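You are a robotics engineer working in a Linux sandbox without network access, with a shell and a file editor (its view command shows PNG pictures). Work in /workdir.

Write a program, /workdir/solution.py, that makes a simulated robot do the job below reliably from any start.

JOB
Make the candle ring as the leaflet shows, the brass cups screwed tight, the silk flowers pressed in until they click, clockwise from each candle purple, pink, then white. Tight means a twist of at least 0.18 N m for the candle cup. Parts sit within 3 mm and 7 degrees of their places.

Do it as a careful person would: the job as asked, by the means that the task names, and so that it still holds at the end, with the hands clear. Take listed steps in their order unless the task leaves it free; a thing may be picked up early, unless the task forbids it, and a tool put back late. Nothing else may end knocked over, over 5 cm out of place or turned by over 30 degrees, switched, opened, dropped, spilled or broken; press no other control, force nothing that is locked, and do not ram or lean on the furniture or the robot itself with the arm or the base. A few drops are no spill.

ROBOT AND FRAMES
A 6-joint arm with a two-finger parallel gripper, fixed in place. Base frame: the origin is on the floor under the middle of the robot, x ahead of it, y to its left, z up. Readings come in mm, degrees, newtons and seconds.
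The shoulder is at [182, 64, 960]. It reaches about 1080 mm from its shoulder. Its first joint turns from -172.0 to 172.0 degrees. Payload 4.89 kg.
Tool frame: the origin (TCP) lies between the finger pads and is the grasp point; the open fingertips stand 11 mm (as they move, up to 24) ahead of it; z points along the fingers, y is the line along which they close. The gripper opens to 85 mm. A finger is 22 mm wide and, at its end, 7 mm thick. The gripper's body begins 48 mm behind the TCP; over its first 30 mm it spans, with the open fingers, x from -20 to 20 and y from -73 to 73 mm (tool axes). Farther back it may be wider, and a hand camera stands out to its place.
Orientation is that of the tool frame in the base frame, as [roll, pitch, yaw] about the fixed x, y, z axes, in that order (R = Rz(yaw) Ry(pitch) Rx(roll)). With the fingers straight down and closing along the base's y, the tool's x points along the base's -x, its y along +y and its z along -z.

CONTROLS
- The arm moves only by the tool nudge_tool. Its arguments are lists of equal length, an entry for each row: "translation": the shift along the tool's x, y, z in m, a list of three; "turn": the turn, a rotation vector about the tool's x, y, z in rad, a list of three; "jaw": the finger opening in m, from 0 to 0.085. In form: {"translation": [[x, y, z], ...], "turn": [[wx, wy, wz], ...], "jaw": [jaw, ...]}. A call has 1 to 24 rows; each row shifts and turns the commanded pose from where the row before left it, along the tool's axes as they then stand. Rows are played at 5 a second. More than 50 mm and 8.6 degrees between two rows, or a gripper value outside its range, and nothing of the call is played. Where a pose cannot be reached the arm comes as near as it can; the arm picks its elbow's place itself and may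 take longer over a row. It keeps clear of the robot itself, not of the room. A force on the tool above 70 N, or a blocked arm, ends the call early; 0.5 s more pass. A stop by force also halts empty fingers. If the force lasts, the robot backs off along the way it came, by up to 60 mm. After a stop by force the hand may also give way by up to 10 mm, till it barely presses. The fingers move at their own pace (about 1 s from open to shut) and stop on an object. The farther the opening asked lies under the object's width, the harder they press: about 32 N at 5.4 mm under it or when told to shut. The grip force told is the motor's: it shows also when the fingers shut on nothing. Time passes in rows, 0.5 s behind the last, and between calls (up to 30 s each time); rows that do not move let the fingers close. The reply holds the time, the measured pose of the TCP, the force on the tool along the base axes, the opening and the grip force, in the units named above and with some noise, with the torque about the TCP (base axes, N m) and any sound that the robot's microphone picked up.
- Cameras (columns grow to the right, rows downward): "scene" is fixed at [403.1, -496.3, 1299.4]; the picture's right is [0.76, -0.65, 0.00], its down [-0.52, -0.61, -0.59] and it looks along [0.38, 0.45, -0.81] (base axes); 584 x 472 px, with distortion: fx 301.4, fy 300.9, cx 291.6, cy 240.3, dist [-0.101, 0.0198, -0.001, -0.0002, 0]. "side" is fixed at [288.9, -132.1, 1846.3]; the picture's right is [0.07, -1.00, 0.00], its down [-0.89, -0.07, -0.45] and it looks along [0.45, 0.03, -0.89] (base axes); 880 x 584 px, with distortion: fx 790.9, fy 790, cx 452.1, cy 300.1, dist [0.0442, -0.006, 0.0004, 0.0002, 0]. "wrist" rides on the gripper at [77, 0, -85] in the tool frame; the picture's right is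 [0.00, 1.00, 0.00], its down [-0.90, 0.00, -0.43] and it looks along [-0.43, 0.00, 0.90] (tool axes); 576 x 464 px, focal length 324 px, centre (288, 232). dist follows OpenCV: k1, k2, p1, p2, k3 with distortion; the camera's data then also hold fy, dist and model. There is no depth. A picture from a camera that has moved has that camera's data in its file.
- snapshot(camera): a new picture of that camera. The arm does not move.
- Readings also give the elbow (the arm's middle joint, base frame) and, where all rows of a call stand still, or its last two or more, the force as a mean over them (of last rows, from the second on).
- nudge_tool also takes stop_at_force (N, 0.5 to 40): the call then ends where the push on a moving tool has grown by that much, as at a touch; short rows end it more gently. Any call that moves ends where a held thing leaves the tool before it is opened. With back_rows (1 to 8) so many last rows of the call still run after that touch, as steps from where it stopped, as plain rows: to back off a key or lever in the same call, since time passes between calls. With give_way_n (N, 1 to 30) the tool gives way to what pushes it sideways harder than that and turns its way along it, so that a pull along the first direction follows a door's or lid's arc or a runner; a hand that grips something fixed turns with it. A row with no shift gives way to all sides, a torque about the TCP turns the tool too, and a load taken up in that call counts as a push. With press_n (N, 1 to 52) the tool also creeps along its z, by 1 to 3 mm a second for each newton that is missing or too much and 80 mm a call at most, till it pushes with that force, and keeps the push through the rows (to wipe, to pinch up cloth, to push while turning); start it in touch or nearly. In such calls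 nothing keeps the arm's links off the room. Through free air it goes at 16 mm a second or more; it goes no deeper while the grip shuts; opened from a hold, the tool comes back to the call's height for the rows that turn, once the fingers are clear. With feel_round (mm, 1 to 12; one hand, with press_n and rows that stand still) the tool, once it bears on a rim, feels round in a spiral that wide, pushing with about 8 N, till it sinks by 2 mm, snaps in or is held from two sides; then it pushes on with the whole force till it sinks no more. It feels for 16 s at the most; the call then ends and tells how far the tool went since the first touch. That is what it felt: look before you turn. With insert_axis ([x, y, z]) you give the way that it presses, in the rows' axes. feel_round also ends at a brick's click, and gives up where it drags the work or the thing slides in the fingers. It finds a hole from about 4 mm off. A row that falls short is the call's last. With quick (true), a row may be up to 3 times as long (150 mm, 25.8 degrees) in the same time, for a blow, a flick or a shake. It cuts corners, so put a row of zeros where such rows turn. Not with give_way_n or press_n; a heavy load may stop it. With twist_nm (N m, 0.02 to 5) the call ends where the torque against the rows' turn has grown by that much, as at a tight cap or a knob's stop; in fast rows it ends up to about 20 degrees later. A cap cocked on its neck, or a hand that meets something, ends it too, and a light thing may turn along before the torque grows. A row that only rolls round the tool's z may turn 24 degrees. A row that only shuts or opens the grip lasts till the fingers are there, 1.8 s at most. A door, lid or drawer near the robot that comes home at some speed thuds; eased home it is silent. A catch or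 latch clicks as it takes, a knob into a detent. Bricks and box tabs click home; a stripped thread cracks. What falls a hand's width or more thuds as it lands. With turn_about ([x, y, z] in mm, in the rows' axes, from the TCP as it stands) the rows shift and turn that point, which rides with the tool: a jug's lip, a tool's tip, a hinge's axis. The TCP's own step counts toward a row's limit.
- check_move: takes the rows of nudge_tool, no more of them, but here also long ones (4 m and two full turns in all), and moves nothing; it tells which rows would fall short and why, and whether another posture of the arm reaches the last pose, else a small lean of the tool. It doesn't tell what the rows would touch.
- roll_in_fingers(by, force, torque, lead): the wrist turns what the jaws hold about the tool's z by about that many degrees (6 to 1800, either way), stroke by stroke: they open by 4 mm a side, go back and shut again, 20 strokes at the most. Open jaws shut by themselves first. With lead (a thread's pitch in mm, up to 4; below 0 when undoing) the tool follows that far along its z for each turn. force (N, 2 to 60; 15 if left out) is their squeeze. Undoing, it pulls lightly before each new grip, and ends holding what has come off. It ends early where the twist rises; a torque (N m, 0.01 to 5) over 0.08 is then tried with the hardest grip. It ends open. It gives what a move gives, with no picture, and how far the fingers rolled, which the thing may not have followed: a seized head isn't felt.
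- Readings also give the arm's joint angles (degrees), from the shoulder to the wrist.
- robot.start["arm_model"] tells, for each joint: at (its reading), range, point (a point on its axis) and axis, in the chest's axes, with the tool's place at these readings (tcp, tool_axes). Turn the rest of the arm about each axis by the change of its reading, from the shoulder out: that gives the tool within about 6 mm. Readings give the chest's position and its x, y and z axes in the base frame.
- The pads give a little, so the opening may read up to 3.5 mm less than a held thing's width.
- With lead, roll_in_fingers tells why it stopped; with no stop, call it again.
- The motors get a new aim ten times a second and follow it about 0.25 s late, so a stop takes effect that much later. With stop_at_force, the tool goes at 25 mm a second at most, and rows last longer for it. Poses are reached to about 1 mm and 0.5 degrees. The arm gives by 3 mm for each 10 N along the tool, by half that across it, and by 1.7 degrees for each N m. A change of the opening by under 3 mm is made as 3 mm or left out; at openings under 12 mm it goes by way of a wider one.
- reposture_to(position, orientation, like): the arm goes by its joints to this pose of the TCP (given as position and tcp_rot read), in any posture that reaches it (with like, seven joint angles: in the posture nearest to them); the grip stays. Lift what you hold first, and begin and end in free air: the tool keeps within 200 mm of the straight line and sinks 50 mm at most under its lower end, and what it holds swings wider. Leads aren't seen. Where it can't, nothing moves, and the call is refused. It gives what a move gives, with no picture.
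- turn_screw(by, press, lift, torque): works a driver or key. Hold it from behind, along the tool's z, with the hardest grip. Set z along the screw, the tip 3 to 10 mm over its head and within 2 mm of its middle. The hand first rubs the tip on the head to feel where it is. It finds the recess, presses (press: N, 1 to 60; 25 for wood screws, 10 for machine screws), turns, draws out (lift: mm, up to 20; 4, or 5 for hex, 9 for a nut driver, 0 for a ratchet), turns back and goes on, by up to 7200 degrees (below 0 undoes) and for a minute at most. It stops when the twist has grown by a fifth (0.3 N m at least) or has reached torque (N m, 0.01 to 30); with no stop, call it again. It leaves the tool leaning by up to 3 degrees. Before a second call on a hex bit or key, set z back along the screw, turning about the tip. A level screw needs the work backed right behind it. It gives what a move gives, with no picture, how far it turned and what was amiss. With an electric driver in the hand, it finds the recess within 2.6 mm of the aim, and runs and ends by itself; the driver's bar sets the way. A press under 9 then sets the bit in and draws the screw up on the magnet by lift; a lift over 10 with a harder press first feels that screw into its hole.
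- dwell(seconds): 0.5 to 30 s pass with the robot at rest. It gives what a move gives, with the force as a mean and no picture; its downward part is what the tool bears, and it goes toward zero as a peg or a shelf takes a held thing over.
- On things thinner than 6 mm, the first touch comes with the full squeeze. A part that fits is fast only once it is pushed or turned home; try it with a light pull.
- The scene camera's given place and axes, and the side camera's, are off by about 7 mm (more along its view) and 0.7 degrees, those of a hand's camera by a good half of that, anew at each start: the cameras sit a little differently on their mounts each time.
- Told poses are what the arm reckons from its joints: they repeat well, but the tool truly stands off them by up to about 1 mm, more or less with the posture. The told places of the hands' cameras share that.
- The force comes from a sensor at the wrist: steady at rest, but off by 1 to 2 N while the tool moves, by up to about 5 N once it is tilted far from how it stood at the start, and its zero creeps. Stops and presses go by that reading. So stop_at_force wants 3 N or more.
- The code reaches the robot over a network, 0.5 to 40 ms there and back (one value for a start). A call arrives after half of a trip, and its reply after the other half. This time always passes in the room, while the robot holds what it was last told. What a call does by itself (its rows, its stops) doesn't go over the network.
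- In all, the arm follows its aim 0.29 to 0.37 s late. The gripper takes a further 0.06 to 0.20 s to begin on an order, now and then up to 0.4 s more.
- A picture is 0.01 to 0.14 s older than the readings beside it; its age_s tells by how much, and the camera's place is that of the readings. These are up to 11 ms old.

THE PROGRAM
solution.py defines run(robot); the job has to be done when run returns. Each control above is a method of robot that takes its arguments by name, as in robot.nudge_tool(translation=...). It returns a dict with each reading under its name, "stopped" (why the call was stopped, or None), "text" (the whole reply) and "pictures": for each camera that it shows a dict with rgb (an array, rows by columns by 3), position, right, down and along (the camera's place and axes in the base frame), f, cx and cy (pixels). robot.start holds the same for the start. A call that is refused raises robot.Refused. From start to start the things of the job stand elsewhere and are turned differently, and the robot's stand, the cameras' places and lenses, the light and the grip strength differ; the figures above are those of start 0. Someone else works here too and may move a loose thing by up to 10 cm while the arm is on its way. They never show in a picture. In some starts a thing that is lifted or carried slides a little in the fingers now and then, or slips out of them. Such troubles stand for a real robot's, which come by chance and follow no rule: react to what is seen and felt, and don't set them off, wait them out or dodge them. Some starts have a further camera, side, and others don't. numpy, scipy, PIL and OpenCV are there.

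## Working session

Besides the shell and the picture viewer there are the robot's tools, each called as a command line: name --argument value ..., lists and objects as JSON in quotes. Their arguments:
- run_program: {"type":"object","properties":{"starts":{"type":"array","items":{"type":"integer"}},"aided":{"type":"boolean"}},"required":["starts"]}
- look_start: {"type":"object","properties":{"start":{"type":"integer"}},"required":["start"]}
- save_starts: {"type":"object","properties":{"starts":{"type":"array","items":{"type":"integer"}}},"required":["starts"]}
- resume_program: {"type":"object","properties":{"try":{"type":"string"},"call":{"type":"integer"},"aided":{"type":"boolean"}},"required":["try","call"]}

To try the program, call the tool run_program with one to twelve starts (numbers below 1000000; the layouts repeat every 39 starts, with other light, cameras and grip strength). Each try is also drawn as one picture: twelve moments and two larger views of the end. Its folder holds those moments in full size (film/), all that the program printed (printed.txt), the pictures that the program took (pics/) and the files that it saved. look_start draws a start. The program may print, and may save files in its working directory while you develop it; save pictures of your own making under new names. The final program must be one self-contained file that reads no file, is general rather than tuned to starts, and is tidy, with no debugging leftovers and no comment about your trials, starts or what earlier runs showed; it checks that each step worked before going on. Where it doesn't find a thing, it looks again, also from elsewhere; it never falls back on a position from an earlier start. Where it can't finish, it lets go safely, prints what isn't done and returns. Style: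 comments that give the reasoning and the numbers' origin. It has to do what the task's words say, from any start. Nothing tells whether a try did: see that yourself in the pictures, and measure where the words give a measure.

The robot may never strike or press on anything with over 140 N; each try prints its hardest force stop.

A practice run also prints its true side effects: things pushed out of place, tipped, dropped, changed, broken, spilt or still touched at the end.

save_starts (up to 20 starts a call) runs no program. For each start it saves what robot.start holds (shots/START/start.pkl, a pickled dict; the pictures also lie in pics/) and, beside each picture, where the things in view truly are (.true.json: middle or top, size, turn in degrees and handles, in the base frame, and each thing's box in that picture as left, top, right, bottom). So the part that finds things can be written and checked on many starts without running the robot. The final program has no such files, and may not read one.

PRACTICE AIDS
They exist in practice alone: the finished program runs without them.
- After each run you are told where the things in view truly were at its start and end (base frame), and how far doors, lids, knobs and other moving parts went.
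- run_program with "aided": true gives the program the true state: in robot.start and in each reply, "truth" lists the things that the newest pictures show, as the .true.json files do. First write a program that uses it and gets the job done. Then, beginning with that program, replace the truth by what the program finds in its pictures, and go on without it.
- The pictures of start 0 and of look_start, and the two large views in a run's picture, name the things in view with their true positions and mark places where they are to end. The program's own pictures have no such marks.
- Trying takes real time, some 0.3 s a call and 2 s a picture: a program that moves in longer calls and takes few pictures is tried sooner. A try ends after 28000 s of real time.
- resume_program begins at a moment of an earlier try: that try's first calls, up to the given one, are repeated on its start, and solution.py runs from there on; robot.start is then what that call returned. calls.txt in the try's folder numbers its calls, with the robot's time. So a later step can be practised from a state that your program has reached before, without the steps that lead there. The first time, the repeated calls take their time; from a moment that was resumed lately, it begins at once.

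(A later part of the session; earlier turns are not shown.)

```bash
        """The height of what a part at a spot rests on, and whether that is a holder."""
        for centre, yaw, half, top in self.holders:
            if np.all(np.abs((spot - centre) @ turn(UP, yaw))[:2] < half - 6):
                return top, True
        on_moss = abs(norm((spot - self.ring.centre)[:2]) - RING_RADIUS) < RING_HALF_WIDTH - 10
        return self.level + MOSS_TOP * on_moss, False

    def obstacles(self, without=None):
        """The shapes to keep clear of, one loose part left out."""
        shapes, ring = Obstacles(self.level), self.ring
        shapes.posts += [(*ring.centre[:2], RING_HALF_WIDTH + 2, self.level + MOSS_TOP + 6, RING_RADIUS)]
        shapes.posts += [(*ring.place(k)[:2], 8, self.level + STUD_TOP, 0) for k in range(12)]
        for part in self.parts + ring.parts():
            if part is not without:
                shapes.posts += part.posts()
        shapes.blocks += self.holders
        if self.leaflet is not None:
            shapes.solids.append(self.leaflet)
        # What lies beyond the work is not mapped: keep low things and walls at bay there.
        for way in (heading(0), heading(90), heading(-90)):
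            end = (self.extent @ way[:2]).max()
            shapes.solids.append(np.array([np.r_[-way, -end - 130], np.r_[UP, self.level + 200]]))
            shapes.solids.append(np.array([np.r_[-way, -end - (220 if way[0] > 0.5 else 330)]]))
        return shapes

    def stations(self, obstacles, near, count=4):
        """Roomy spots on the bench, well inside the area where things were seen to stand."""
        grid = level_grid(self.ring.centre, (300, 620), 15).reshape(-1, 3)
        outline = cv2.convexHull(self.extent.astype(np.float32))
        inside = np.array([cv2.pointPolygonTest(outline, (x, y), True) for x, y, _ in grid])
        free = np.minimum(obstacles.gaps(grid, 0, flat=True), inside + 25)
        out = norm(grid[:, :2])
        merit = (np.minimum(free, 85) - 0.25 * np.maximum(np.abs(out - 690) - 110, 0)
                 - 0.02 * norm(grid - near))
        merit[free < 40] = -np.inf
        spots = []
        while len(spots) < count and np.isfinite(merit.max()):
            spots.append(grid[merit.argmax()])
            merit[norm(grid - spots[-1]) < 70] = -np.inf
        return spots

    def fit(self, kind, spot, views, halvings=4):
        """The resting pose near a spot that best matches the pictures; (matches, part)."""
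        floor, in_holder = self.floor(spot)
        model = Silhouette(kind, views, floor)
        blank = Part(kind, spot)
        sunk = SUNK.get(kind, 0.0) * in_holder

'''+s[b:]
s=s.replace('''        part = max(fits, key=lambda fit: fit[0])[1]
        return model.match(part), part
''','''        score, part = max(fits, key=lambda fit: fit[0])
        if halvings > 2 and kind != "collar" and (part.tilt > 0 or model.match(part).min() < 0.35):
            # It may lean on something; close pictures from two sides can tell.
            free_score, free = model.climb(lambda x: part.moved(x[:3], x[3:]), np.zeros(5),
                                           (3, 3, 3, 8, 8), halvings)
            if free_score > score + 0.15 * abs(score):
                part = free
        return model.match(part), part

    def recentre(self, part, views):
        """A part shifted over its support to match the pictures; (matches, part)."""
        model = Silhouette(part.kind, views, self.floor(part.middle)[0])
        part = model.climb(lambda x: part.moved([*x, 0]), (0, 0), (2, 2))[1]
        if part.kind == "collar":
            dots = [dark_dot(view, part.at(part.length - 0.5), 6) for view in views]
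            dots = [dot for dot in dots if dot is not None]
            if dots:
                part.foot[:2] = np.mean(dots, 0)[:2]
        return model.match(part), part
''')
s=s.replace("""[spot for spot in spots if not self.on_ring(kind, spot)][:count + 3]""","""[spot for spot in spots if not self.ring.shows(kind, spot)][:count + 4]""")
a=s.index('    def on_ring(')
s=s[:a].rstrip()+'''
        corners = [centre + turn(UP, yaw) @ [sx * half[0], sy * half[1], 0]
                   for centre, yaw, half, _ in self.holders for sx in (1, -1) for sy in (1, -1)]
        self.extent = np.vstack([self.extent] + [spot[:2] for spot in corners]
                                + [part.middle[:2] for part in self.parts])
'''
s=s.replace("""        self.parts, self.holders, self.leaflet = [], [], None
""","""        self.parts, self.holders, self.leaflet = [], [], None
        # Points known to lie over the bench.
        self.extent = (ring.centre + 155 * heading(np.arange(0, 360, 30)))[:, :2]
""")
open('src/e_find.py','w').write(s)

s=open('src/c_plan.py').read()
s=s.replace('''    def seen_from(''','''    def moved(self, shift, swing=(0.0, 0.0)):
        """This part shifted, and turned about its middle by two angles square to its axis."""
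        axis = unit(self.axis + np.radians(swing) @ np.array(square_to(self.axis)))
        height = (self.middle - self.foot) @ self.axis
        return Part(self.kind, self.middle + shift - height * axis, axis)

    def seen_from(''')
s=s.replace('''# How far a part reaches down into''','''# Where a part's foot first meets its place, and where it ends, over the bench.
MOUTH = {"collar": STUD_TOP, "cup": STUD_TOP, "candle": 70.0, **dict.fromkeys(FLOWERS, SOCKET_TOP)}
SEAT = {"collar": MOSS_TOP, "cup": 34.0, "candle": 48.0,
        **dict.fromkeys(FLOWERS, SOCKET_TOP - PEG_LENGTH)}
# How far a part reaches down into''')
open('src/c_plan.py','w').write(s)

s=open('src/a_core.py').read()
a=s.index('    def gaps('); b=s.index('        for px, py')
s=s[:a]+'''    def gaps(self, centres, radii, flat=False):
        """Distance of each ball from the nearest shape; the bench itself is left out."""
        gap = np.full(centres.shape[:-1], 500.0)
        x, y, z = np.moveaxis(centres, -1, 0)
'''+s[b:]
s=s.replace("def gaps(self, centres, radii, flat=False)","def gaps(self, centres, radii)")
open('src/a_core.py','w').write(s)
s=open('src/e_find.py').read().replace("obstacles.gaps(grid, 0, flat=True)","obstacles.gaps(grid, 0)")
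open('src/e_find.py','w').write(s)

s=open('src/d_see.py').read()
s=s.replace('''    def find(self, view):''','''    def seated(self, kind, number):
        return Part(kind, self.place(number, SEAT[kind]))

    def parts(self):
        return [self.seated(kind, k) for k, kinds in self.fitted.items() for kind in kinds]

    def shows(self, kind, spot):
        """Whether the ring itself, or a part fitted to it, has a kind's colour at a spot."""
        if kind == "collar":
            return abs(norm((spot - self.centre)[:2]) - RING_RADIUS) < RING_HALF_WIDTH
        own = [k for k, kinds in self.fitted.items() if kind in kinds]
        reach = 45.0 if kind == "candle" else 24.0
        return any(norm((spot - self.place(k))[:2]) < reach for k in own)

    def find(self, view):''')
s=s.replace('''

def calibrate(''','''
    def track(self, view, wanted):
        """Trim the pose by the open holes and the cups in a picture; a place's spot, or None."""
        marks = self.dots(view, 5.0)
        expected = [k for k in self.open_sockets() if view.shows(self.place(k, self.DOT), 8)]
        cups = [k for k, kinds in self.fitted.items() if "cup" in kinds]
        if len(expected) < 4:
            model = Silhouette("cup", [view])
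            for k in cups:
                cup = self.seated("cup", k)
                if view.shows(cup.middle, 14):
                    expected.append(k)
                    cup = model.climb(lambda x: cup.moved([*x, 0]), (0, 0), (2, 2))[1]
                    if model.match(cup)[0] > 0.3:
                        marks[k] = cup.foot
        before = self.centre.copy(), self.yaw
        good = self.shift_onto(marks) if marks else []
        if len(good) < max(1, 0.45 * len(expected)):
            self.centre, self.yaw = before
            return None
        return np.r_[marks[wanted][:2], self.centre[2]] if wanted in good else self.place(wanted)


def calibrate(''').replace("        return [k for k, miss in zip(marks, off[:-1].reshape(-1, 2)) if norm(miss) < 1.5]\n\n\n    def track","        return [k for k, miss in zip(marks, off[:-1].reshape(-1, 2)) if norm(miss) < 1.5]\n\n    def track")
s=s.replace('''    @cached_property
    def clear(''','''    def shows(self, spot, radius):
        return self.sample(self.clear, level_grid(spot, radius, radius)).min() > 0.9

    @cached_property
    def clear(''')
s=s.replace("    if view.sample(view.clear, level_grid(guess, 2 * radius, radius)).min() < 0.9:\n        return None\n","")
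s=s.replace("misses(fit.x))) > 3:\n        raise Trouble(\"the camera's pictures of the ring do not agree\")\n    return fit","misses(fit.x))) > 3:\n        raise Trouble(\"the camera's pictures of the ring do not agree\")\n    return fit")
open('src/d_see.py','w').write(s)
EOF
cat > src/f_job.py <<'EOF'


# --------------------------------------------------------------------- job

# The leaflet's steps in order: a kind of part, and how many places clockwise from a stud it goes.
STEPS = (("collar", 0), ("cup", 0), ("pink", 2), ("purple", 1), ("white", 3), ("candle", 0))
# The least share of a part's outline that a picture has to match.
SURE = {"collar": 0.15, "cup": 0.25, "candle": 0.3, "pink": 0.25, "purple": 0.2, "white": 0.15}


class Job:
    def __init__(self, robot):
        self.robot = robot
        self.arm = Arm(robot)
        self.planner = Planner(self.arm)
        self.camera = Camera(robot.start["pictures"]["wrist"], self.arm.p, self.arm.axes)
        self.ring = self.bench = None
        self.todo = [(kind, stud + offset) for kind, offset in STEPS for stud in (0, 4, 8)]
        self.surveys = 0
        self.held = None       # the part in the fingers, in the tool frame
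        self.grasp = None
        self.plumb = UP        # the line, in the tool frame, along which its foot is well known

    # ------------------------------------------------------------- looking

    def look(self):
        arm = self.arm
        reply = self.robot.snapshot(camera="wrist")
        arm.listen(reply)
        return View(self.camera, reply["pictures"]["wrist"]["rgb"], arm.p, arm.axes, arm.width)

    def look_at(self, target, distance, slope, obstacles, line=None, **wishes):
        line = self.camera.sight if line is None else line
        self.arm.travel(*self.planner.viewpoint(target, self.camera.place, line, distance,
                                                obstacles, slope, **wishes), obstacles)
        return self.look()

    def look_from(self, eye, axes, obstacles):
        """A picture from a camera position, or from as near to it as the arm reaches."""
        p = eye - axes @ self.camera.place
        options = p + np.arange(0, 300, 15)[:, None] * unit((self.arm.kinematics.base - p) * [1, 1, 0])
        ok = self.arm.kinematics.joints(options, np.tile(axes, (len(options), 1, 1)))[1]
        self.arm.travel(options[np.argmax(ok)], axes, obstacles)
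        return self.look()

    def overview(self, obstacles):
        """Pictures along the whole bench and of the leaflet; every second round from elsewhere."""
        self.arm.jaw = 85.0
        centre, other = self.ring.centre, self.surveys % 2
        self.surveys += 1
        row = np.array([-440, -220, 0, 220, 440]) * (1.15 if other else 1.0)
        row = row[::-1] if self.arm.p[1] > centre[1] else row
        x, z, lean = (-110, 430, -4) if other else (-230, 460, 8)
        views = [self.look_from(centre + [x, y, z], tool_axes(0, lean), obstacles) for y in row]
        return views + [self.look_from(centre + [-130, y, 370], tool_axes(0, 32), obstacles)
                        for y in np.sign(row[-1]) * np.array([130, -130])]

    def missing(self):
        return {kind: sum(kind == wanted for wanted, _ in self.todo) for kind, _ in STEPS}

    def survey(self):
        """Map the bench anew."""
        views = self.overview(self.bench.obstacles())
        self.ring.follow(views[2])
        self.bench.find_leaflet(views)
        self.bench.survey(views, self.missing())

    def find_ring(self):
        """Look about from high up; nothing is known yet, so the hand does not sink."""
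        arm = self.arm
        arm.jaw = 85.0
        below = Obstacles(arm.p[2] - 60)
        for yaw, out in ((0, 330), (0, 480), (30, 400), (-30, 400), (60, 400), (-60, 400)):
            eye = arm.kinematics.base + out * heading(yaw) + 340 * UP
            view = self.look_from(eye, tool_axes(yaw, 15), below)
            centre = spot_ring(view)
            if centre is not None:
                return centre
        raise Trouble("the ring was not found")

    def set_up(self):
        """Find the ring, feel the bench's height in its middle, and calibrate the camera on it."""
        arm = self.arm
        self.ring = ring = Ring(self.find_ring())
        unknown = Obstacles(ring.centre[2] + 200)    # the candles stand 135 high
        views = self.overview(unknown)
        centres = [centre for centre in map(spot_ring, views[:5]) if centre is not None]
        ring.centre = np.median(centres + [ring.centre], 0)

        shut = tip_reach(0)
        arm.jaw = 0.0
        arm.travel(ring.centre + 270 * UP, FINGERS_DOWN, unknown)
        arm.line(ring.centre + (shut + 45) * UP)
        for by, step in ((-90, 4.0), (-10, 1.0)):
            if not arm.touch(by * UP, 4, step):
                raise Trouble("the bench was not felt")
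            ring.centre[2] = arm.p[2] - shut
            arm.shift(4 * UP)
        arm.shift(110 * UP)
        arm.jaw = 85.0

        hole = level_grid(ring.centre, 20, 2)
        grey = np.median(views[2].sample(views[2].rgb.astype(np.float32), hole), (0, 1))
        self.camera.grey = grey / grey[1]
        views = [View(self.camera, view.rgb, view.p, view.axes, view.opening) for view in views]
        bench = Bench(ring)
        bench.find_leaflet(views)
        bench.survey(views, self.missing())
        obstacles = bench.obstacles()
        close = [self.look_at(ring.centre + SOCKET_TOP * UP, distance, slope, obstacles,
                              yaws=yaw + np.arange(-30, 31, 10))
                 for yaw, distance, slope in ((0, 290, 20), (90, 250, 12), (180, 290, 15), (-90, 250, 12))]
        calibrate(self.camera, ring, close)
        views = [View(self.camera, view.rgb, view.p, view.axes, view.opening) for view in views]
        self.bench = Bench(ring)
        self.bench.find_leaflet(views)
        self.bench.survey(views, self.missing())

    def inspect(self, part):
        """Measure a loose part closely from two sides."""
        self.arm.jaw = 85.0
        bench, views = self.bench, []
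        obstacles = bench.obstacles()
        distance = 240 if part.kind == "candle" else 200
        for _ in range(2):
            unlike = [unit(part.middle - view.eye) for view in views]
            views.append(self.look_at(part.middle, distance, 36, obstacles, unlike=unlike))
        matches, found = bench.fit(part.kind, part.middle, views)
        if part.kind == "collar":
            matches, found = bench.recentre(found, views)
        if matches.min() < SURE[part.kind]:
            raise Trouble("the %s is not where it was" % part.kind)
        bench.parts[bench.parts.index(part)] = found
        return found

    # ------------------------------------------------------------ handling

    def hold(self, held):
        self.held = held
        self.arm.load = None if held is None else held.balls()

    def carried(self):
        return self.held.carried_to(self.arm.p, self.arm.axes)

    def check_grip(self):
        # The pads give, and a ragged head is not equally wide all round.
        if abs(self.arm.width - self.grasp.width) > (6 if self.grasp.width > 50 else 3):
            raise Trouble("the %s is not in the fingers as meant" % self.grasp.part.kind)

    def pick(self, part, grasp):
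        arm, planner, bench = self.arm, self.planner, self.bench
        others = bench.obstacles(without=part)
        stance = planner.stance(grasp.part, part, grasp.opening, others)
        arm.jaw = grasp.opening
        arm.travel(stance.p - planner.BACK * stance.axes[:, 2], stance.axes, bench.obstacles())
        # A last look: somebody may have moved the part meanwhile.
        matches, found = bench.recentre(part, [self.look()])
        if matches[0] < SURE[part.kind] or norm(found.foot - part.foot) > 5:
            raise Trouble("the %s is not where it was" % part.kind)
        found = part.moved((found.foot - part.foot) * (1 if part.kind == "collar" else 0.5))
        _, p, axes = planner.stance(grasp.part, found, grasp.opening, others, like=arm.axes)
        z = axes[:, 2]
        arm.settle(p - 30 * z, axes)
        if arm.touch(30 * z, 4, 5.0) and norm(arm.p - p) > 2.5:
            raise Trouble("the fingers met something on the way to the %s" % part.kind)
        arm.settle(p, axes)
        self.grasp, self.plumb = grasp, UP @ arm.axes
        bench.parts.remove(part)
        arm.grip(0)
        held = found.seen_from(arm.p, arm.axes)
        self.hold(held.moved([0, -held.middle[1], 0]))    # the fingers centre what they take
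        self.check_grip()
        arm.shift(planner.LIFT * UP, 10)
        self.check_grip()

    def let_go(self):
        """Open the fingers and draw them back."""
        arm = self.arm
        arm.grip(self.grasp.opening)
        self.hold(None)
        arm.shift(-self.planner.BACK * arm.axes[:, 2], 12)

    def hover(self, target, height, obstacles, like=None):
        """Bring the held part to a height over a pose; the tool's stance for that pose."""
        stance = self.planner.stance(self.held, target, self.grasp.opening, obstacles, like)
        if stance.room < -4:
            raise Trouble("no room to set the %s down" % target.kind)
        self.arm.travel(stance.p + height * UP, stance.axes, obstacles)
        self.check_grip()
        return stance

    def touch_down(self, rest):
        """Lower the held part onto the bench."""
        self.hover(rest, 30, self.bench.obstacles())
        self.arm.shift(-16 * UP)
        if not self.arm.touch(-34 * UP, 3, 1.5):
            raise Trouble("the bench was not felt under the %s" % rest.kind)

    def put_down(self, rest):
        self.touch_down(rest)
        part = self.carried()
        self.arm.shift(0.8 * UP)
        self.let_go()
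        self.bench.parts.append(part)
        return part

    def roomiest(self, axes):
        """The resting pose for the held part, with one of the given axes, that has most room."""
        obstacles = self.bench.obstacles()
        rests = [self.held.resting(spot, axis) for axis in axes
                 for spot in self.bench.stations(obstacles, self.ring.centre)]
        if not rests:
            raise Trouble("no free spot on the bench")
        return max(rests, key=lambda rest: min(25, self.planner.stance(
            self.held, rest, self.grasp.opening, obstacles).room))

    def fetch(self, kind, number):
        """Take a part so that it can go to its place, regrasping it on the bench if need be."""
        bench, planner = self.bench, self.planner
        target = Part(kind, self.ring.place(number, SEAT[kind]))
        loose = [part for part in bench.parts if part.kind == kind]
        if not loose:
            raise Trouble("no %s was found" % kind)
        # The easiest first: each one taken makes room for the others.
        part = max(loose, key=lambda part: np.clip(
            planner.direct(part, target, bench.obstacles(part))[0], -20, 20) - norm(part.foot) / 100)
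        for _ in range(5):
            part = self.inspect(part)
            others = bench.obstacles(without=part)
            room, grasp = planner.direct(part, target, others)
            if room >= planner.LEAST:
                return self.pick(part, grasp)
            grasp, rest = planner.regrasp(part, target, bench.stations(others, part.middle), others)
            self.pick(part, grasp)
            part = self.put_down(rest)
        raise Trouble("the %s could not be turned for its place" % kind)

    def gauge(self):
        """Measure the part in the fingers against the bare bench in the ring's middle.

        A picture gives no depth, so the foot is moved square to `plumb` as far as that
        works: its height was known when it stood on something. Returns how far it moved.
        """
        held, camera, ring = self.held, self.camera, self.ring
        line = unit(held.foot - camera.place)
        distance = max(290, norm(held.foot - camera.place) + 190)
        view = self.look_at(ring.centre, distance, 0, self.bench.obstacles(), line)
        self.check_grip()
        if ring.track(view, 0) is None:
            ring.follow(view)
        doubt = np.eye(3) - 0.9 * np.outer(self.plumb, self.plumb)
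        ways = np.array([doubt @ way / (way @ doubt @ way) for way in square_to(line)])
        if held.kind == "collar":
            top = held.at(held.length - 0.5)
            dot = dark_dot(View(camera, view.rgb, *level_with(held), view.opening), UP * 0, 5)
            if dot is None:
                raise Trouble("the collar is not in the fingers as meant")
            found = held.moved(dot @ np.array([*square_to(held.axis), held.axis]))
        else:
            model = Silhouette(held.kind, [view])

            def pose(x):
                part = held.moved(np.zeros(3), x[2:])
                part.foot = held.foot + x[:2] @ ways
                return part.carried_to(view.p, view.axes)

            # A swing of 4 degrees has to win some 15 pixels; a cup or candle hardly swings.
            stiff = 1.0 if held.kind in FLOWERS else 4.0
            part = model.climb(pose, np.zeros(4), (3, 3, 6, 6), 5, lambda x: stiff * x[2:] @ x[2:])[1]
            if model.match(part)[0] < SURE[held.kind]:
                raise Trouble("the %s is not in the fingers as meant" % held.kind)
            found = part.seen_from(view.p, view.axes)
        self.hold(found)
        return norm(found.foot - held.foot)

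    def feel_length(self):
        """Touch the bench with the part's foot, to learn how far it has slid in the fingers."""
        self.touch_down(self.roomiest([UP]))
        self.plumb = UP @ self.arm.axes
        self.hold(self.held.moved((self.bench.level - self.carried().lowest()) * self.plumb))
        self.arm.shift(self.planner.LIFT * UP)

    # ------------------------------------------------------------- fitting

    def insert(self, number):
        """Lower the held part into or onto its place; true once it is in."""
        arm, ring, kind = self.arm, self.ring, self.held.kind
        obstacles = self.bench.obstacles()
        travel = MOUTH[kind] - SEAT[kind]
        self.hover(ring.seated(kind, number), travel + 32, obstacles)
        spot = ring.track(self.look(), number)
        if spot is None:
            return False
        _, p, axes = self.planner.stance(self.held, Part(kind, spot + SEAT[kind] * UP),
                                         self.grasp.opening, obstacles, like=arm.axes)
        arm.line(p + (travel + 4) * UP, axes, 10)
        arm.settle(p + (travel + 4) * UP, axes)
        arm.zero()
        # A cup sinks 4 mm onto its stud before the thread begins.
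        enough = {"collar": travel - 4, "cup": 2.2, "candle": travel - 4}.get(kind, 6.0)

        def sunk():
            return ring.centre[2] + MOUTH[kind] - self.carried().foot[2]

        arm.touch(-(travel + 7) * UP, 3.5, 1.5)
        if sunk() < enough:
            arm.feel_for_hole(4, 9)
        self.check_grip()
        if enough <= sunk() <= travel + 3:
            return True
        arm.shift((travel + 32) * UP, 10)
        return False

    def press_home(self):
        """Push the flower down, ever harder, till it clicks."""
        arm = self.arm
        for force in (16, 28, 40):
            if "snap" in arm.heard or "click" in arm.heard:
                break
            arm.touch(-20 * UP, max(force - arm.push, 3), 1.0)
        arm.unload()
        return "snap" in arm.heard or "click" in arm.heard

    def screw_tight(self):
        """Roll the cup down its thread (1 mm pitch, some four turns) till it is tight."""
        arm = self.arm
        for _ in range(4):
            reply = arm.take(self.robot.roll_in_fingers(by=900, force=25, torque=0.25, lead=1.0))
            if reply["fingers rolled"] < 890:
                break
        arm.jaw = self.grasp.opening

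    def fit_part(self, kind, number):
        arm = self.arm
        self.fetch(kind, number)
        for attempt in range(4):
            # A part that has slid in the fingers, or has missed once, needs its length felt.
            if (self.gauge() > 4 or attempt % 2) and kind != "collar":
                self.feel_length()
                self.gauge()
            arm.heard = ""
            if not self.insert(number):
                continue
            if kind == "cup":
                self.screw_tight()
            elif kind in FLOWERS:
                if not self.press_home():
                    arm.shift(45 * UP, 10)
                    continue
            else:
                arm.unload()
            self.let_go()
            self.ring.fitted[number].append(kind)
            return
        raise Trouble("the %s did not go into its place" % kind)

    def recover(self):
        """Get the hand free and clear, setting down what it still holds."""
        arm = self.arm
        if self.held is not None and arm.width > 6:
            arm.shift(self.planner.LIFT * UP, 10)
            try:
                self.put_down(self.roomiest(rest_axes(self.held.kind)))
            except Trouble:
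                self.let_go()
        else:
            self.hold(None)
            arm.shift(-30 * arm.axes[:, 2] + 15 * UP, 10)

    def work(self):
        self.set_up()
        while self.todo:
            for attempt in range(6):
                try:
                    if attempt:
                        self.survey()
                    self.fit_part(*self.todo[0])
                    break
                except Trouble as trouble:
                    print("Looking again: %s." % trouble)
                    self.recover()
            else:
                return
            self.todo.pop(0)


def run(robot):
    job = Job(robot)
    try:
        job.work()
    except Trouble as trouble:
        print("Stopped: %s." % trouble)
    job.arm.shift(120 * UP)
    if job.todo:
        print("Not fitted: " + ", ".join("%s at place %d" % step for step in job.todo))
    else:
        print("The candle ring is complete.")
EOF
python - <<'EOF'
s=open('src/f_job.py').read()
s=s.replace('''            top = held.at(held.length - 0.5)
            dot = dark_dot(View(camera, view.rgb, *level_with(held), view.opening), UP * 0, 5)
            if dot is None:
                raise Trouble("the collar is not in the fingers as meant")
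            found = held.moved(dot @ np.array([*square_to(held.axis), held.axis]))
''','''            # Seen in a frame on the hub's top, the hole is a dot on a level face.
            hub = np.array([*square_to(held.axis), held.axis])
            on_hub = View(camera, view.rgb, -hub @ held.at(held.length - 0.5), hub, view.opening)
            dot = dark_dot(on_hub, np.zeros(3), 5)
            if dot is None:
                raise Trouble("the collar is not in the fingers as meant")
            found = held.moved(dot @ hub)
''')
open('src/f_job.py','w').write(s)
s=open('src/b_arm.py').read()
s=s.replace('''        self.heard += "".join(line for line in reply["text"].splitlines() if "heard" in line)
        return reply
''','''        self.listen(reply)
        return reply

    def listen(self, reply):
        self.heard += "".join(line for line in reply["text"].splitlines() if "heard" in line)

    def zero(self):
        """Note the force reading in free air; it creeps, and depends on the tool's tilt."""
        self.tare = self.force[2]

    @property
    def push(self):
        """How hard the tool presses down."""
        return self.force[2] - self.tare
''').replace('''        self.heard = ""
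''','''        self.heard = ""
        self.tare = 0.0
''',1).replace('''    def _raised(''','''    def feel_for_hole(self, radius, force):
        """Let the robot feel round for a hole straight below, and press the part into it."""
        self.stay(2, press_n=force, feel_round=radius, insert_axis=(-UP @ self.axes).tolist())

    def unload(self):
        """Rise till the tool barely presses; the arm gives by some 0.25 mm a newton."""
        for _ in range(3):
            if self.push > 3:
                self.shift(0.2 * self.push * UP, rest=1)

    def _raised(''')
open('src/b_arm.py','w').write(s)
s=open('src/d_see.py').read()
s=s.replace('''    def dots(self, view''','''    def follow(self, view):
        """Find the ring anew, in case it has been moved."""
        before = self.centre.copy(), self.yaw
        try:
            self.find(view)
            if self.track(view, 0) is None:
                raise Trouble("the ring's places are not in sight")
        except Trouble:
            self.centre, self.yaw = before
            raise

    def dots(self, view''')
open('src/d_see.py','w').write(s)
EOF
cat > src/dev2.py <<'EOF'


# ======================================================== development only
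import pickle, builtins, time as _t, traceback
_log=open('log.txt','w'); _J=[]
def print(*a,**k):
    builtins.print(('%6.1f'%_J[0].arm.reply['clock']) if _J else '',*a,file=_log,**k); _log.flush()
np.set_printoptions(precision=1,suppress=True,linewidth=200)
def _f(x):
    if isinstance(x,Part): return '<%s %s t%.1f y%.0f>'%(x.kind,x.foot,x.tilt,bearing(x.axis))
    if isinstance(x,Grasp): return '<G sl%.0f w%.0f>'%(np.degrees(np.arctan2(-x.part.axis[0],-x.part.axis[2])),x.width)
    if isinstance(x,Stance): return '<S %.1f %s z%s>'%(x.room,x.p,x.axes[:,2])
    if isinstance(x,View): return 'V%s'%getattr(x,'n','')
    if isinstance(x,(tuple,list)): return '('+' '.join(_f(y) for y in x[:6])+')'
    if isinstance(x,np.ndarray): return np.array2string(x,precision=2) if x.size<7 else '[..]'
    if isinstance(x,(float,np.floating)): return '%.2f'%x
    return str(x) if isinstance(x,(str,int,bool,np.bool_,type(None))) else ''
def _trace(cls,name,extra=None,when=None):
    old=getattr(cls,name)
    def new(self,*a,**k):
        t=_t.process_time()
        try: r=old(self,*a,**k)
        except Trouble as e:
            print(' !',name,_f(a),e); raise
        if when is None or when(self,*a,**k): print(name,_f(a),'->',_f(r),extra(self) if extra else '','[%.1fs]'%(_t.process_time()-t) if _t.process_time()-t>1.5 else '')
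        return r
    setattr(cls,name,new)
_STD={'clock','position','tcp_rot','ft_force','moment','width','grip_force','joint angles','elbow',"joints allow a turn about the tool's z of",'chest position','chest axes','truth','pictures','mean force'}
def _arm(a): return '%s F%s M%s w%.1f %s'%(a.p,a.reply['ft_force'],a.reply['moment'],a.width,[l[:260].split('; the commanded')[0] for l in a.reply['text'].split('\n') if l.split(':')[0] not in _STD])
_look=Job.look; _n=[0]
def _look2(self):
    v=_look(self); _n[0]+=1; v.n=_n[0]; c=self.camera
    pickle.dump(dict(png=cv2.imencode('.png',v.rgb)[1],p=v.p,axes=v.axes,width=v.opening,place=c.place,frame=c.frame,grey=c.grey,
        held=None if self.held is None else (self.held.kind,self.held.foot,self.held.axis),plumb=self.plumb,by=[f.name for f in traceback.extract_stack()[-6:-1]],todo=self.todo[:1],
        ring=None if self.ring is None else (self.ring.centre.copy(),self.ring.yaw,{k:list(x) for k,x in self.ring.fitted.items()}),
        bench=None if self.bench is None else ([(p.kind,p.foot,p.axis) for p in self.bench.parts],self.bench.holders,self.bench.leaflet,self.bench.extent)),open('v%03d.pkl'%v.n,'wb'))
    return v
Job.look=_look2
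_init=Job.__init__
def _init2(self,robot): _init(self,robot); _J.append(self)
Job.__init__=_init2
for n in ('fit_part','put_down','feel_length','insert','press_home','screw_tight','recover','hover'): _trace(Job,n)
_trace(Job,'pick',lambda j:'w%.1f held %s'%(j.arm.width,_f(j.held)))
_trace(Job,'gauge',lambda j:'V%d held %s ax %s'%(_n[0],j.held.foot,j.held.axis*57.3))
_trace(Job,'set_up',lambda j:'ring %s %.2f mount %s'%(j.ring.centre,j.ring.yaw,j.camera.place))
_trace(Bench,'survey',lambda b:'\n'+'\n'.join('        %s %s'%(k,' '.join('%.2f%s%s'%(m,'' if p in b.parts else '?',_f(p)) for m,p in f if m>0)) for k,f in b.found.items() if f)+'\n        holders %s leaflet %s'%([(h[0][:2].round().tolist(),(2*h[2]).round().tolist()) for h in b.holders],b.leaflet is not None),when=lambda b,*a:b is _J[0].bench)
_trace(Bench,'fit',when=lambda b,*a,**k:'halvings' not in k); _trace(Bench,'recentre')
_trace(Ring,'track',lambda r:'%s %.2f'%(r.centre[:2],r.yaw)); _trace(Ring,'follow'); _trace(Planner,'regrasp')
_trace(Arm,'touch',_arm,when=lambda a,*x:a.reply['stopped'] or a.load is not None); _trace(Arm,'feel_for_hole',_arm); _trace(Arm,'unload',_arm)
_take=Arm.take
def _take2(self,reply):
    r=_take(self,reply)
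    if _J and ('rolled' in reply['text'] or 'heard' in reply['text'] or (reply['stopped'] and 'as much as was asked' not in reply['stopped'])): print('   reply',_arm(self))
    return r
Arm.take=_take2
EOF
cat > build.sh <<'EOF'
#!/bin/bash
# ./build.sh [extra files...]  -> solution.py
cd /workdir; cat src/a_core.py src/b_arm.py src/c_plan.py src/d_see.py src/e_find.py src/f_job.py "$@" > solution.py; python -c "import ast;ast.parse(open('solution.py').read())"
EOF
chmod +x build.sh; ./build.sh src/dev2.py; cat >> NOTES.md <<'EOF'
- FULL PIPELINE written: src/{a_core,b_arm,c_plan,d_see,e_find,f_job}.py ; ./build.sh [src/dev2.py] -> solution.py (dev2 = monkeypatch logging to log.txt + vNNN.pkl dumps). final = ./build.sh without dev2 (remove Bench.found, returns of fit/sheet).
EOF
python /tmp/t.py 2>&1 | cut -c1-200 | head -12
```

```text
2 leaflet 462 n [-0.85 -0.18  0.5 ] w 473.0 top 1009.0 mid [317.  27. 116.] 1.4
   t 3.5 holders [(2, [214.0, 215.0]), (90, [222.0, 77.0])]
      collar 0.44 t0 e3 | 0.44 t0 e2 | 0.43 t0 e2
      cup 0.96 t90 e2/2 | 0.95 t90 e1/-3 | 0.79 t90 e2/6
      candle 0.64 t0 e631 | 0.63 t0 e2 | 0.60 t0 e2 | 0.55 t0 e1 | 0.35 t0 e628 | -0.18 t0 e716 | -0.36 t90 e75
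      pink 0.83 t0 e0 | 0.66 t0 e1 | 0.59 t0 e2
      purple 0.85 t0 e2 | 0.66 t0 e2 | 0.65 t0 e2
      white 1.31 t50 e | 1.30 t50 e | 1.04 t0 e | 1.03 t0 e | 0.81 t0 e | 0.80 t0 e
7 leaflet 95 n [-0.85  0.14  0.5 ] w 440.0 top 1025.0 mid [346. -56. 162.] 0.7
   t 3.4 holders [(88, [214.0, 215.0]), (90, [224.0, 77.0])]
      collar 0.45 t0 e3 | 0.44 t0 e2 | 0.40 t0 e7 | -0.06 t0 e697
      cup 0.91 t90 e3/2 | 0.85 t90 e5/-1 | 0.61 t90 e7/-5
```

run_program --starts '[0]'

```text
start 0: the program ran to its end; ended at 1274 s after 551 calls; force stops 0; side effects: none; picture: runs/012_start0/film.png
truly, at the start (base frame, mm): moss ring middle [755.0, -55.0, 761.0], turned 87.0 degrees; leaf collar middle [616.0, 171.0, 746.0], turned 169.0 degrees; dinner candle middle [793.0, 340.0, 811.0], turned -90.0 degrees; leaf collar middle [884.0, 347.0, 746.0], turned -77.0 degrees; dinner candle middle [793.0, 260.0, 811.0], turned -90.0 degrees; leaf collar middle [652.0, 323.0, 746.0], turned 60.0 degrees; dinner candle middle [793.0, 180.0, 811.0], turned -90.0 degrees; candle cup middle [990.0, 226.0, 754.0], turned -76.0 degrees; candle cup middle [963.0, 295.0, 754.0], turned -157.0 degrees; candle cup middle [707.0, 212.0, 754.0], turned 4.0 degrees; silk chrysanthemum middle [622.0, -272.0, 767.0], turned -90.0 degrees; silk chrysanthemum middle [704.0, -354.0, 767.0], turned -90.0 degrees; silk chrysanthemum middle [786.0, -436.0, 767.0], turned -90.0 degrees; silk rose middle [585.0, -402.0, 771.0], turned -72.0 degrees; silk rose middle [773.0, -541.0, 771.0], turned -58.0 degrees; silk rose middle [914.0, -323.0, 771.0], turned 151.0 degrees
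truly, at the end (base frame, mm): moss ring middle [757.0, -56.0, 761.0], turned 87.0 degrees; leaf collar middle [821.0, 41.0, 768.0], turned 139.0 degrees; dinner candle middle [793.0, 340.0, 811.0], turned -90.0 degrees; leaf collar middle [642.0, -49.0, 768.0], turned -85.0 degrees; dinner candle middle [793.0, 260.0, 811.0], turned -90.0 degrees; leaf collar middle [809.0, -159.0, 768.0], turned 19.0 degrees; dinner candle middle [793.0, 180.0, 811.0], turned -90.0 degrees; candle cup middle [643.0, -49.0, 792.0], turned -149.0 degrees; candle cup middle [810.0, -158.0, 792.0], turned 173.0 degrees; candle cup middle [821.0, 40.0, 792.0], turned 113.0 degrees; silk chrysanthemum middle [622.0, -272.0, 767.0], turned -90.0 degrees; silk chrysanthemum middle [704.0, -354.0, 767.0], turned -90.0 degrees; silk chrysanthemum middle [786.0, -436.0, 767.0], turned -90.0 degrees; silk rose middle [873.0, -61.0, 795.0], turned 24.0 degrees; silk rose middle [696.0, -153.0, 795.0], turned -100.0 degrees; silk rose middle [706.0, 46.0, 795.0], turned -163.0 degrees
```

```bash
cd /workdir; wc -l src/*.py; ls runs/012_start0 | head -30; wc runs/012_start0/log.txt
```

```text
   223 src/a_core.py
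   165 src/b_arm.py
   276 src/c_plan.py
   306 src/d_see.py
    28 src/dev.py
    55 src/dev2.py
    16 src/e1.py
    33 src/e2.py
    33 src/e3.py
    34 src/e4.py
    37 src/e5.py
    27 src/e6.py
    41 src/e7.py
    25 src/e8.py
   316 src/e_find.py
   399 src/f_job.py
    76 src/lib0.py
  2090 total
calls.txt
film
film.png
log.txt
pics
printed.txt
solution.py
v001.pkl
v002.pkl
v003.pkl
v004.pkl
v005.pkl
v006.pkl
v007.pkl
v008.pkl
v009.pkl
v010.pkl
v011.pkl
v012.pkl
v013.pkl
v014.pkl
v015.pkl
v016.pkl
v017.pkl
v018.pkl
v019.pkl
v020.pkl
v021.pkl
v022.pkl
v023.pkl
  266  5038 29465 runs/012_start0/log.txt
```

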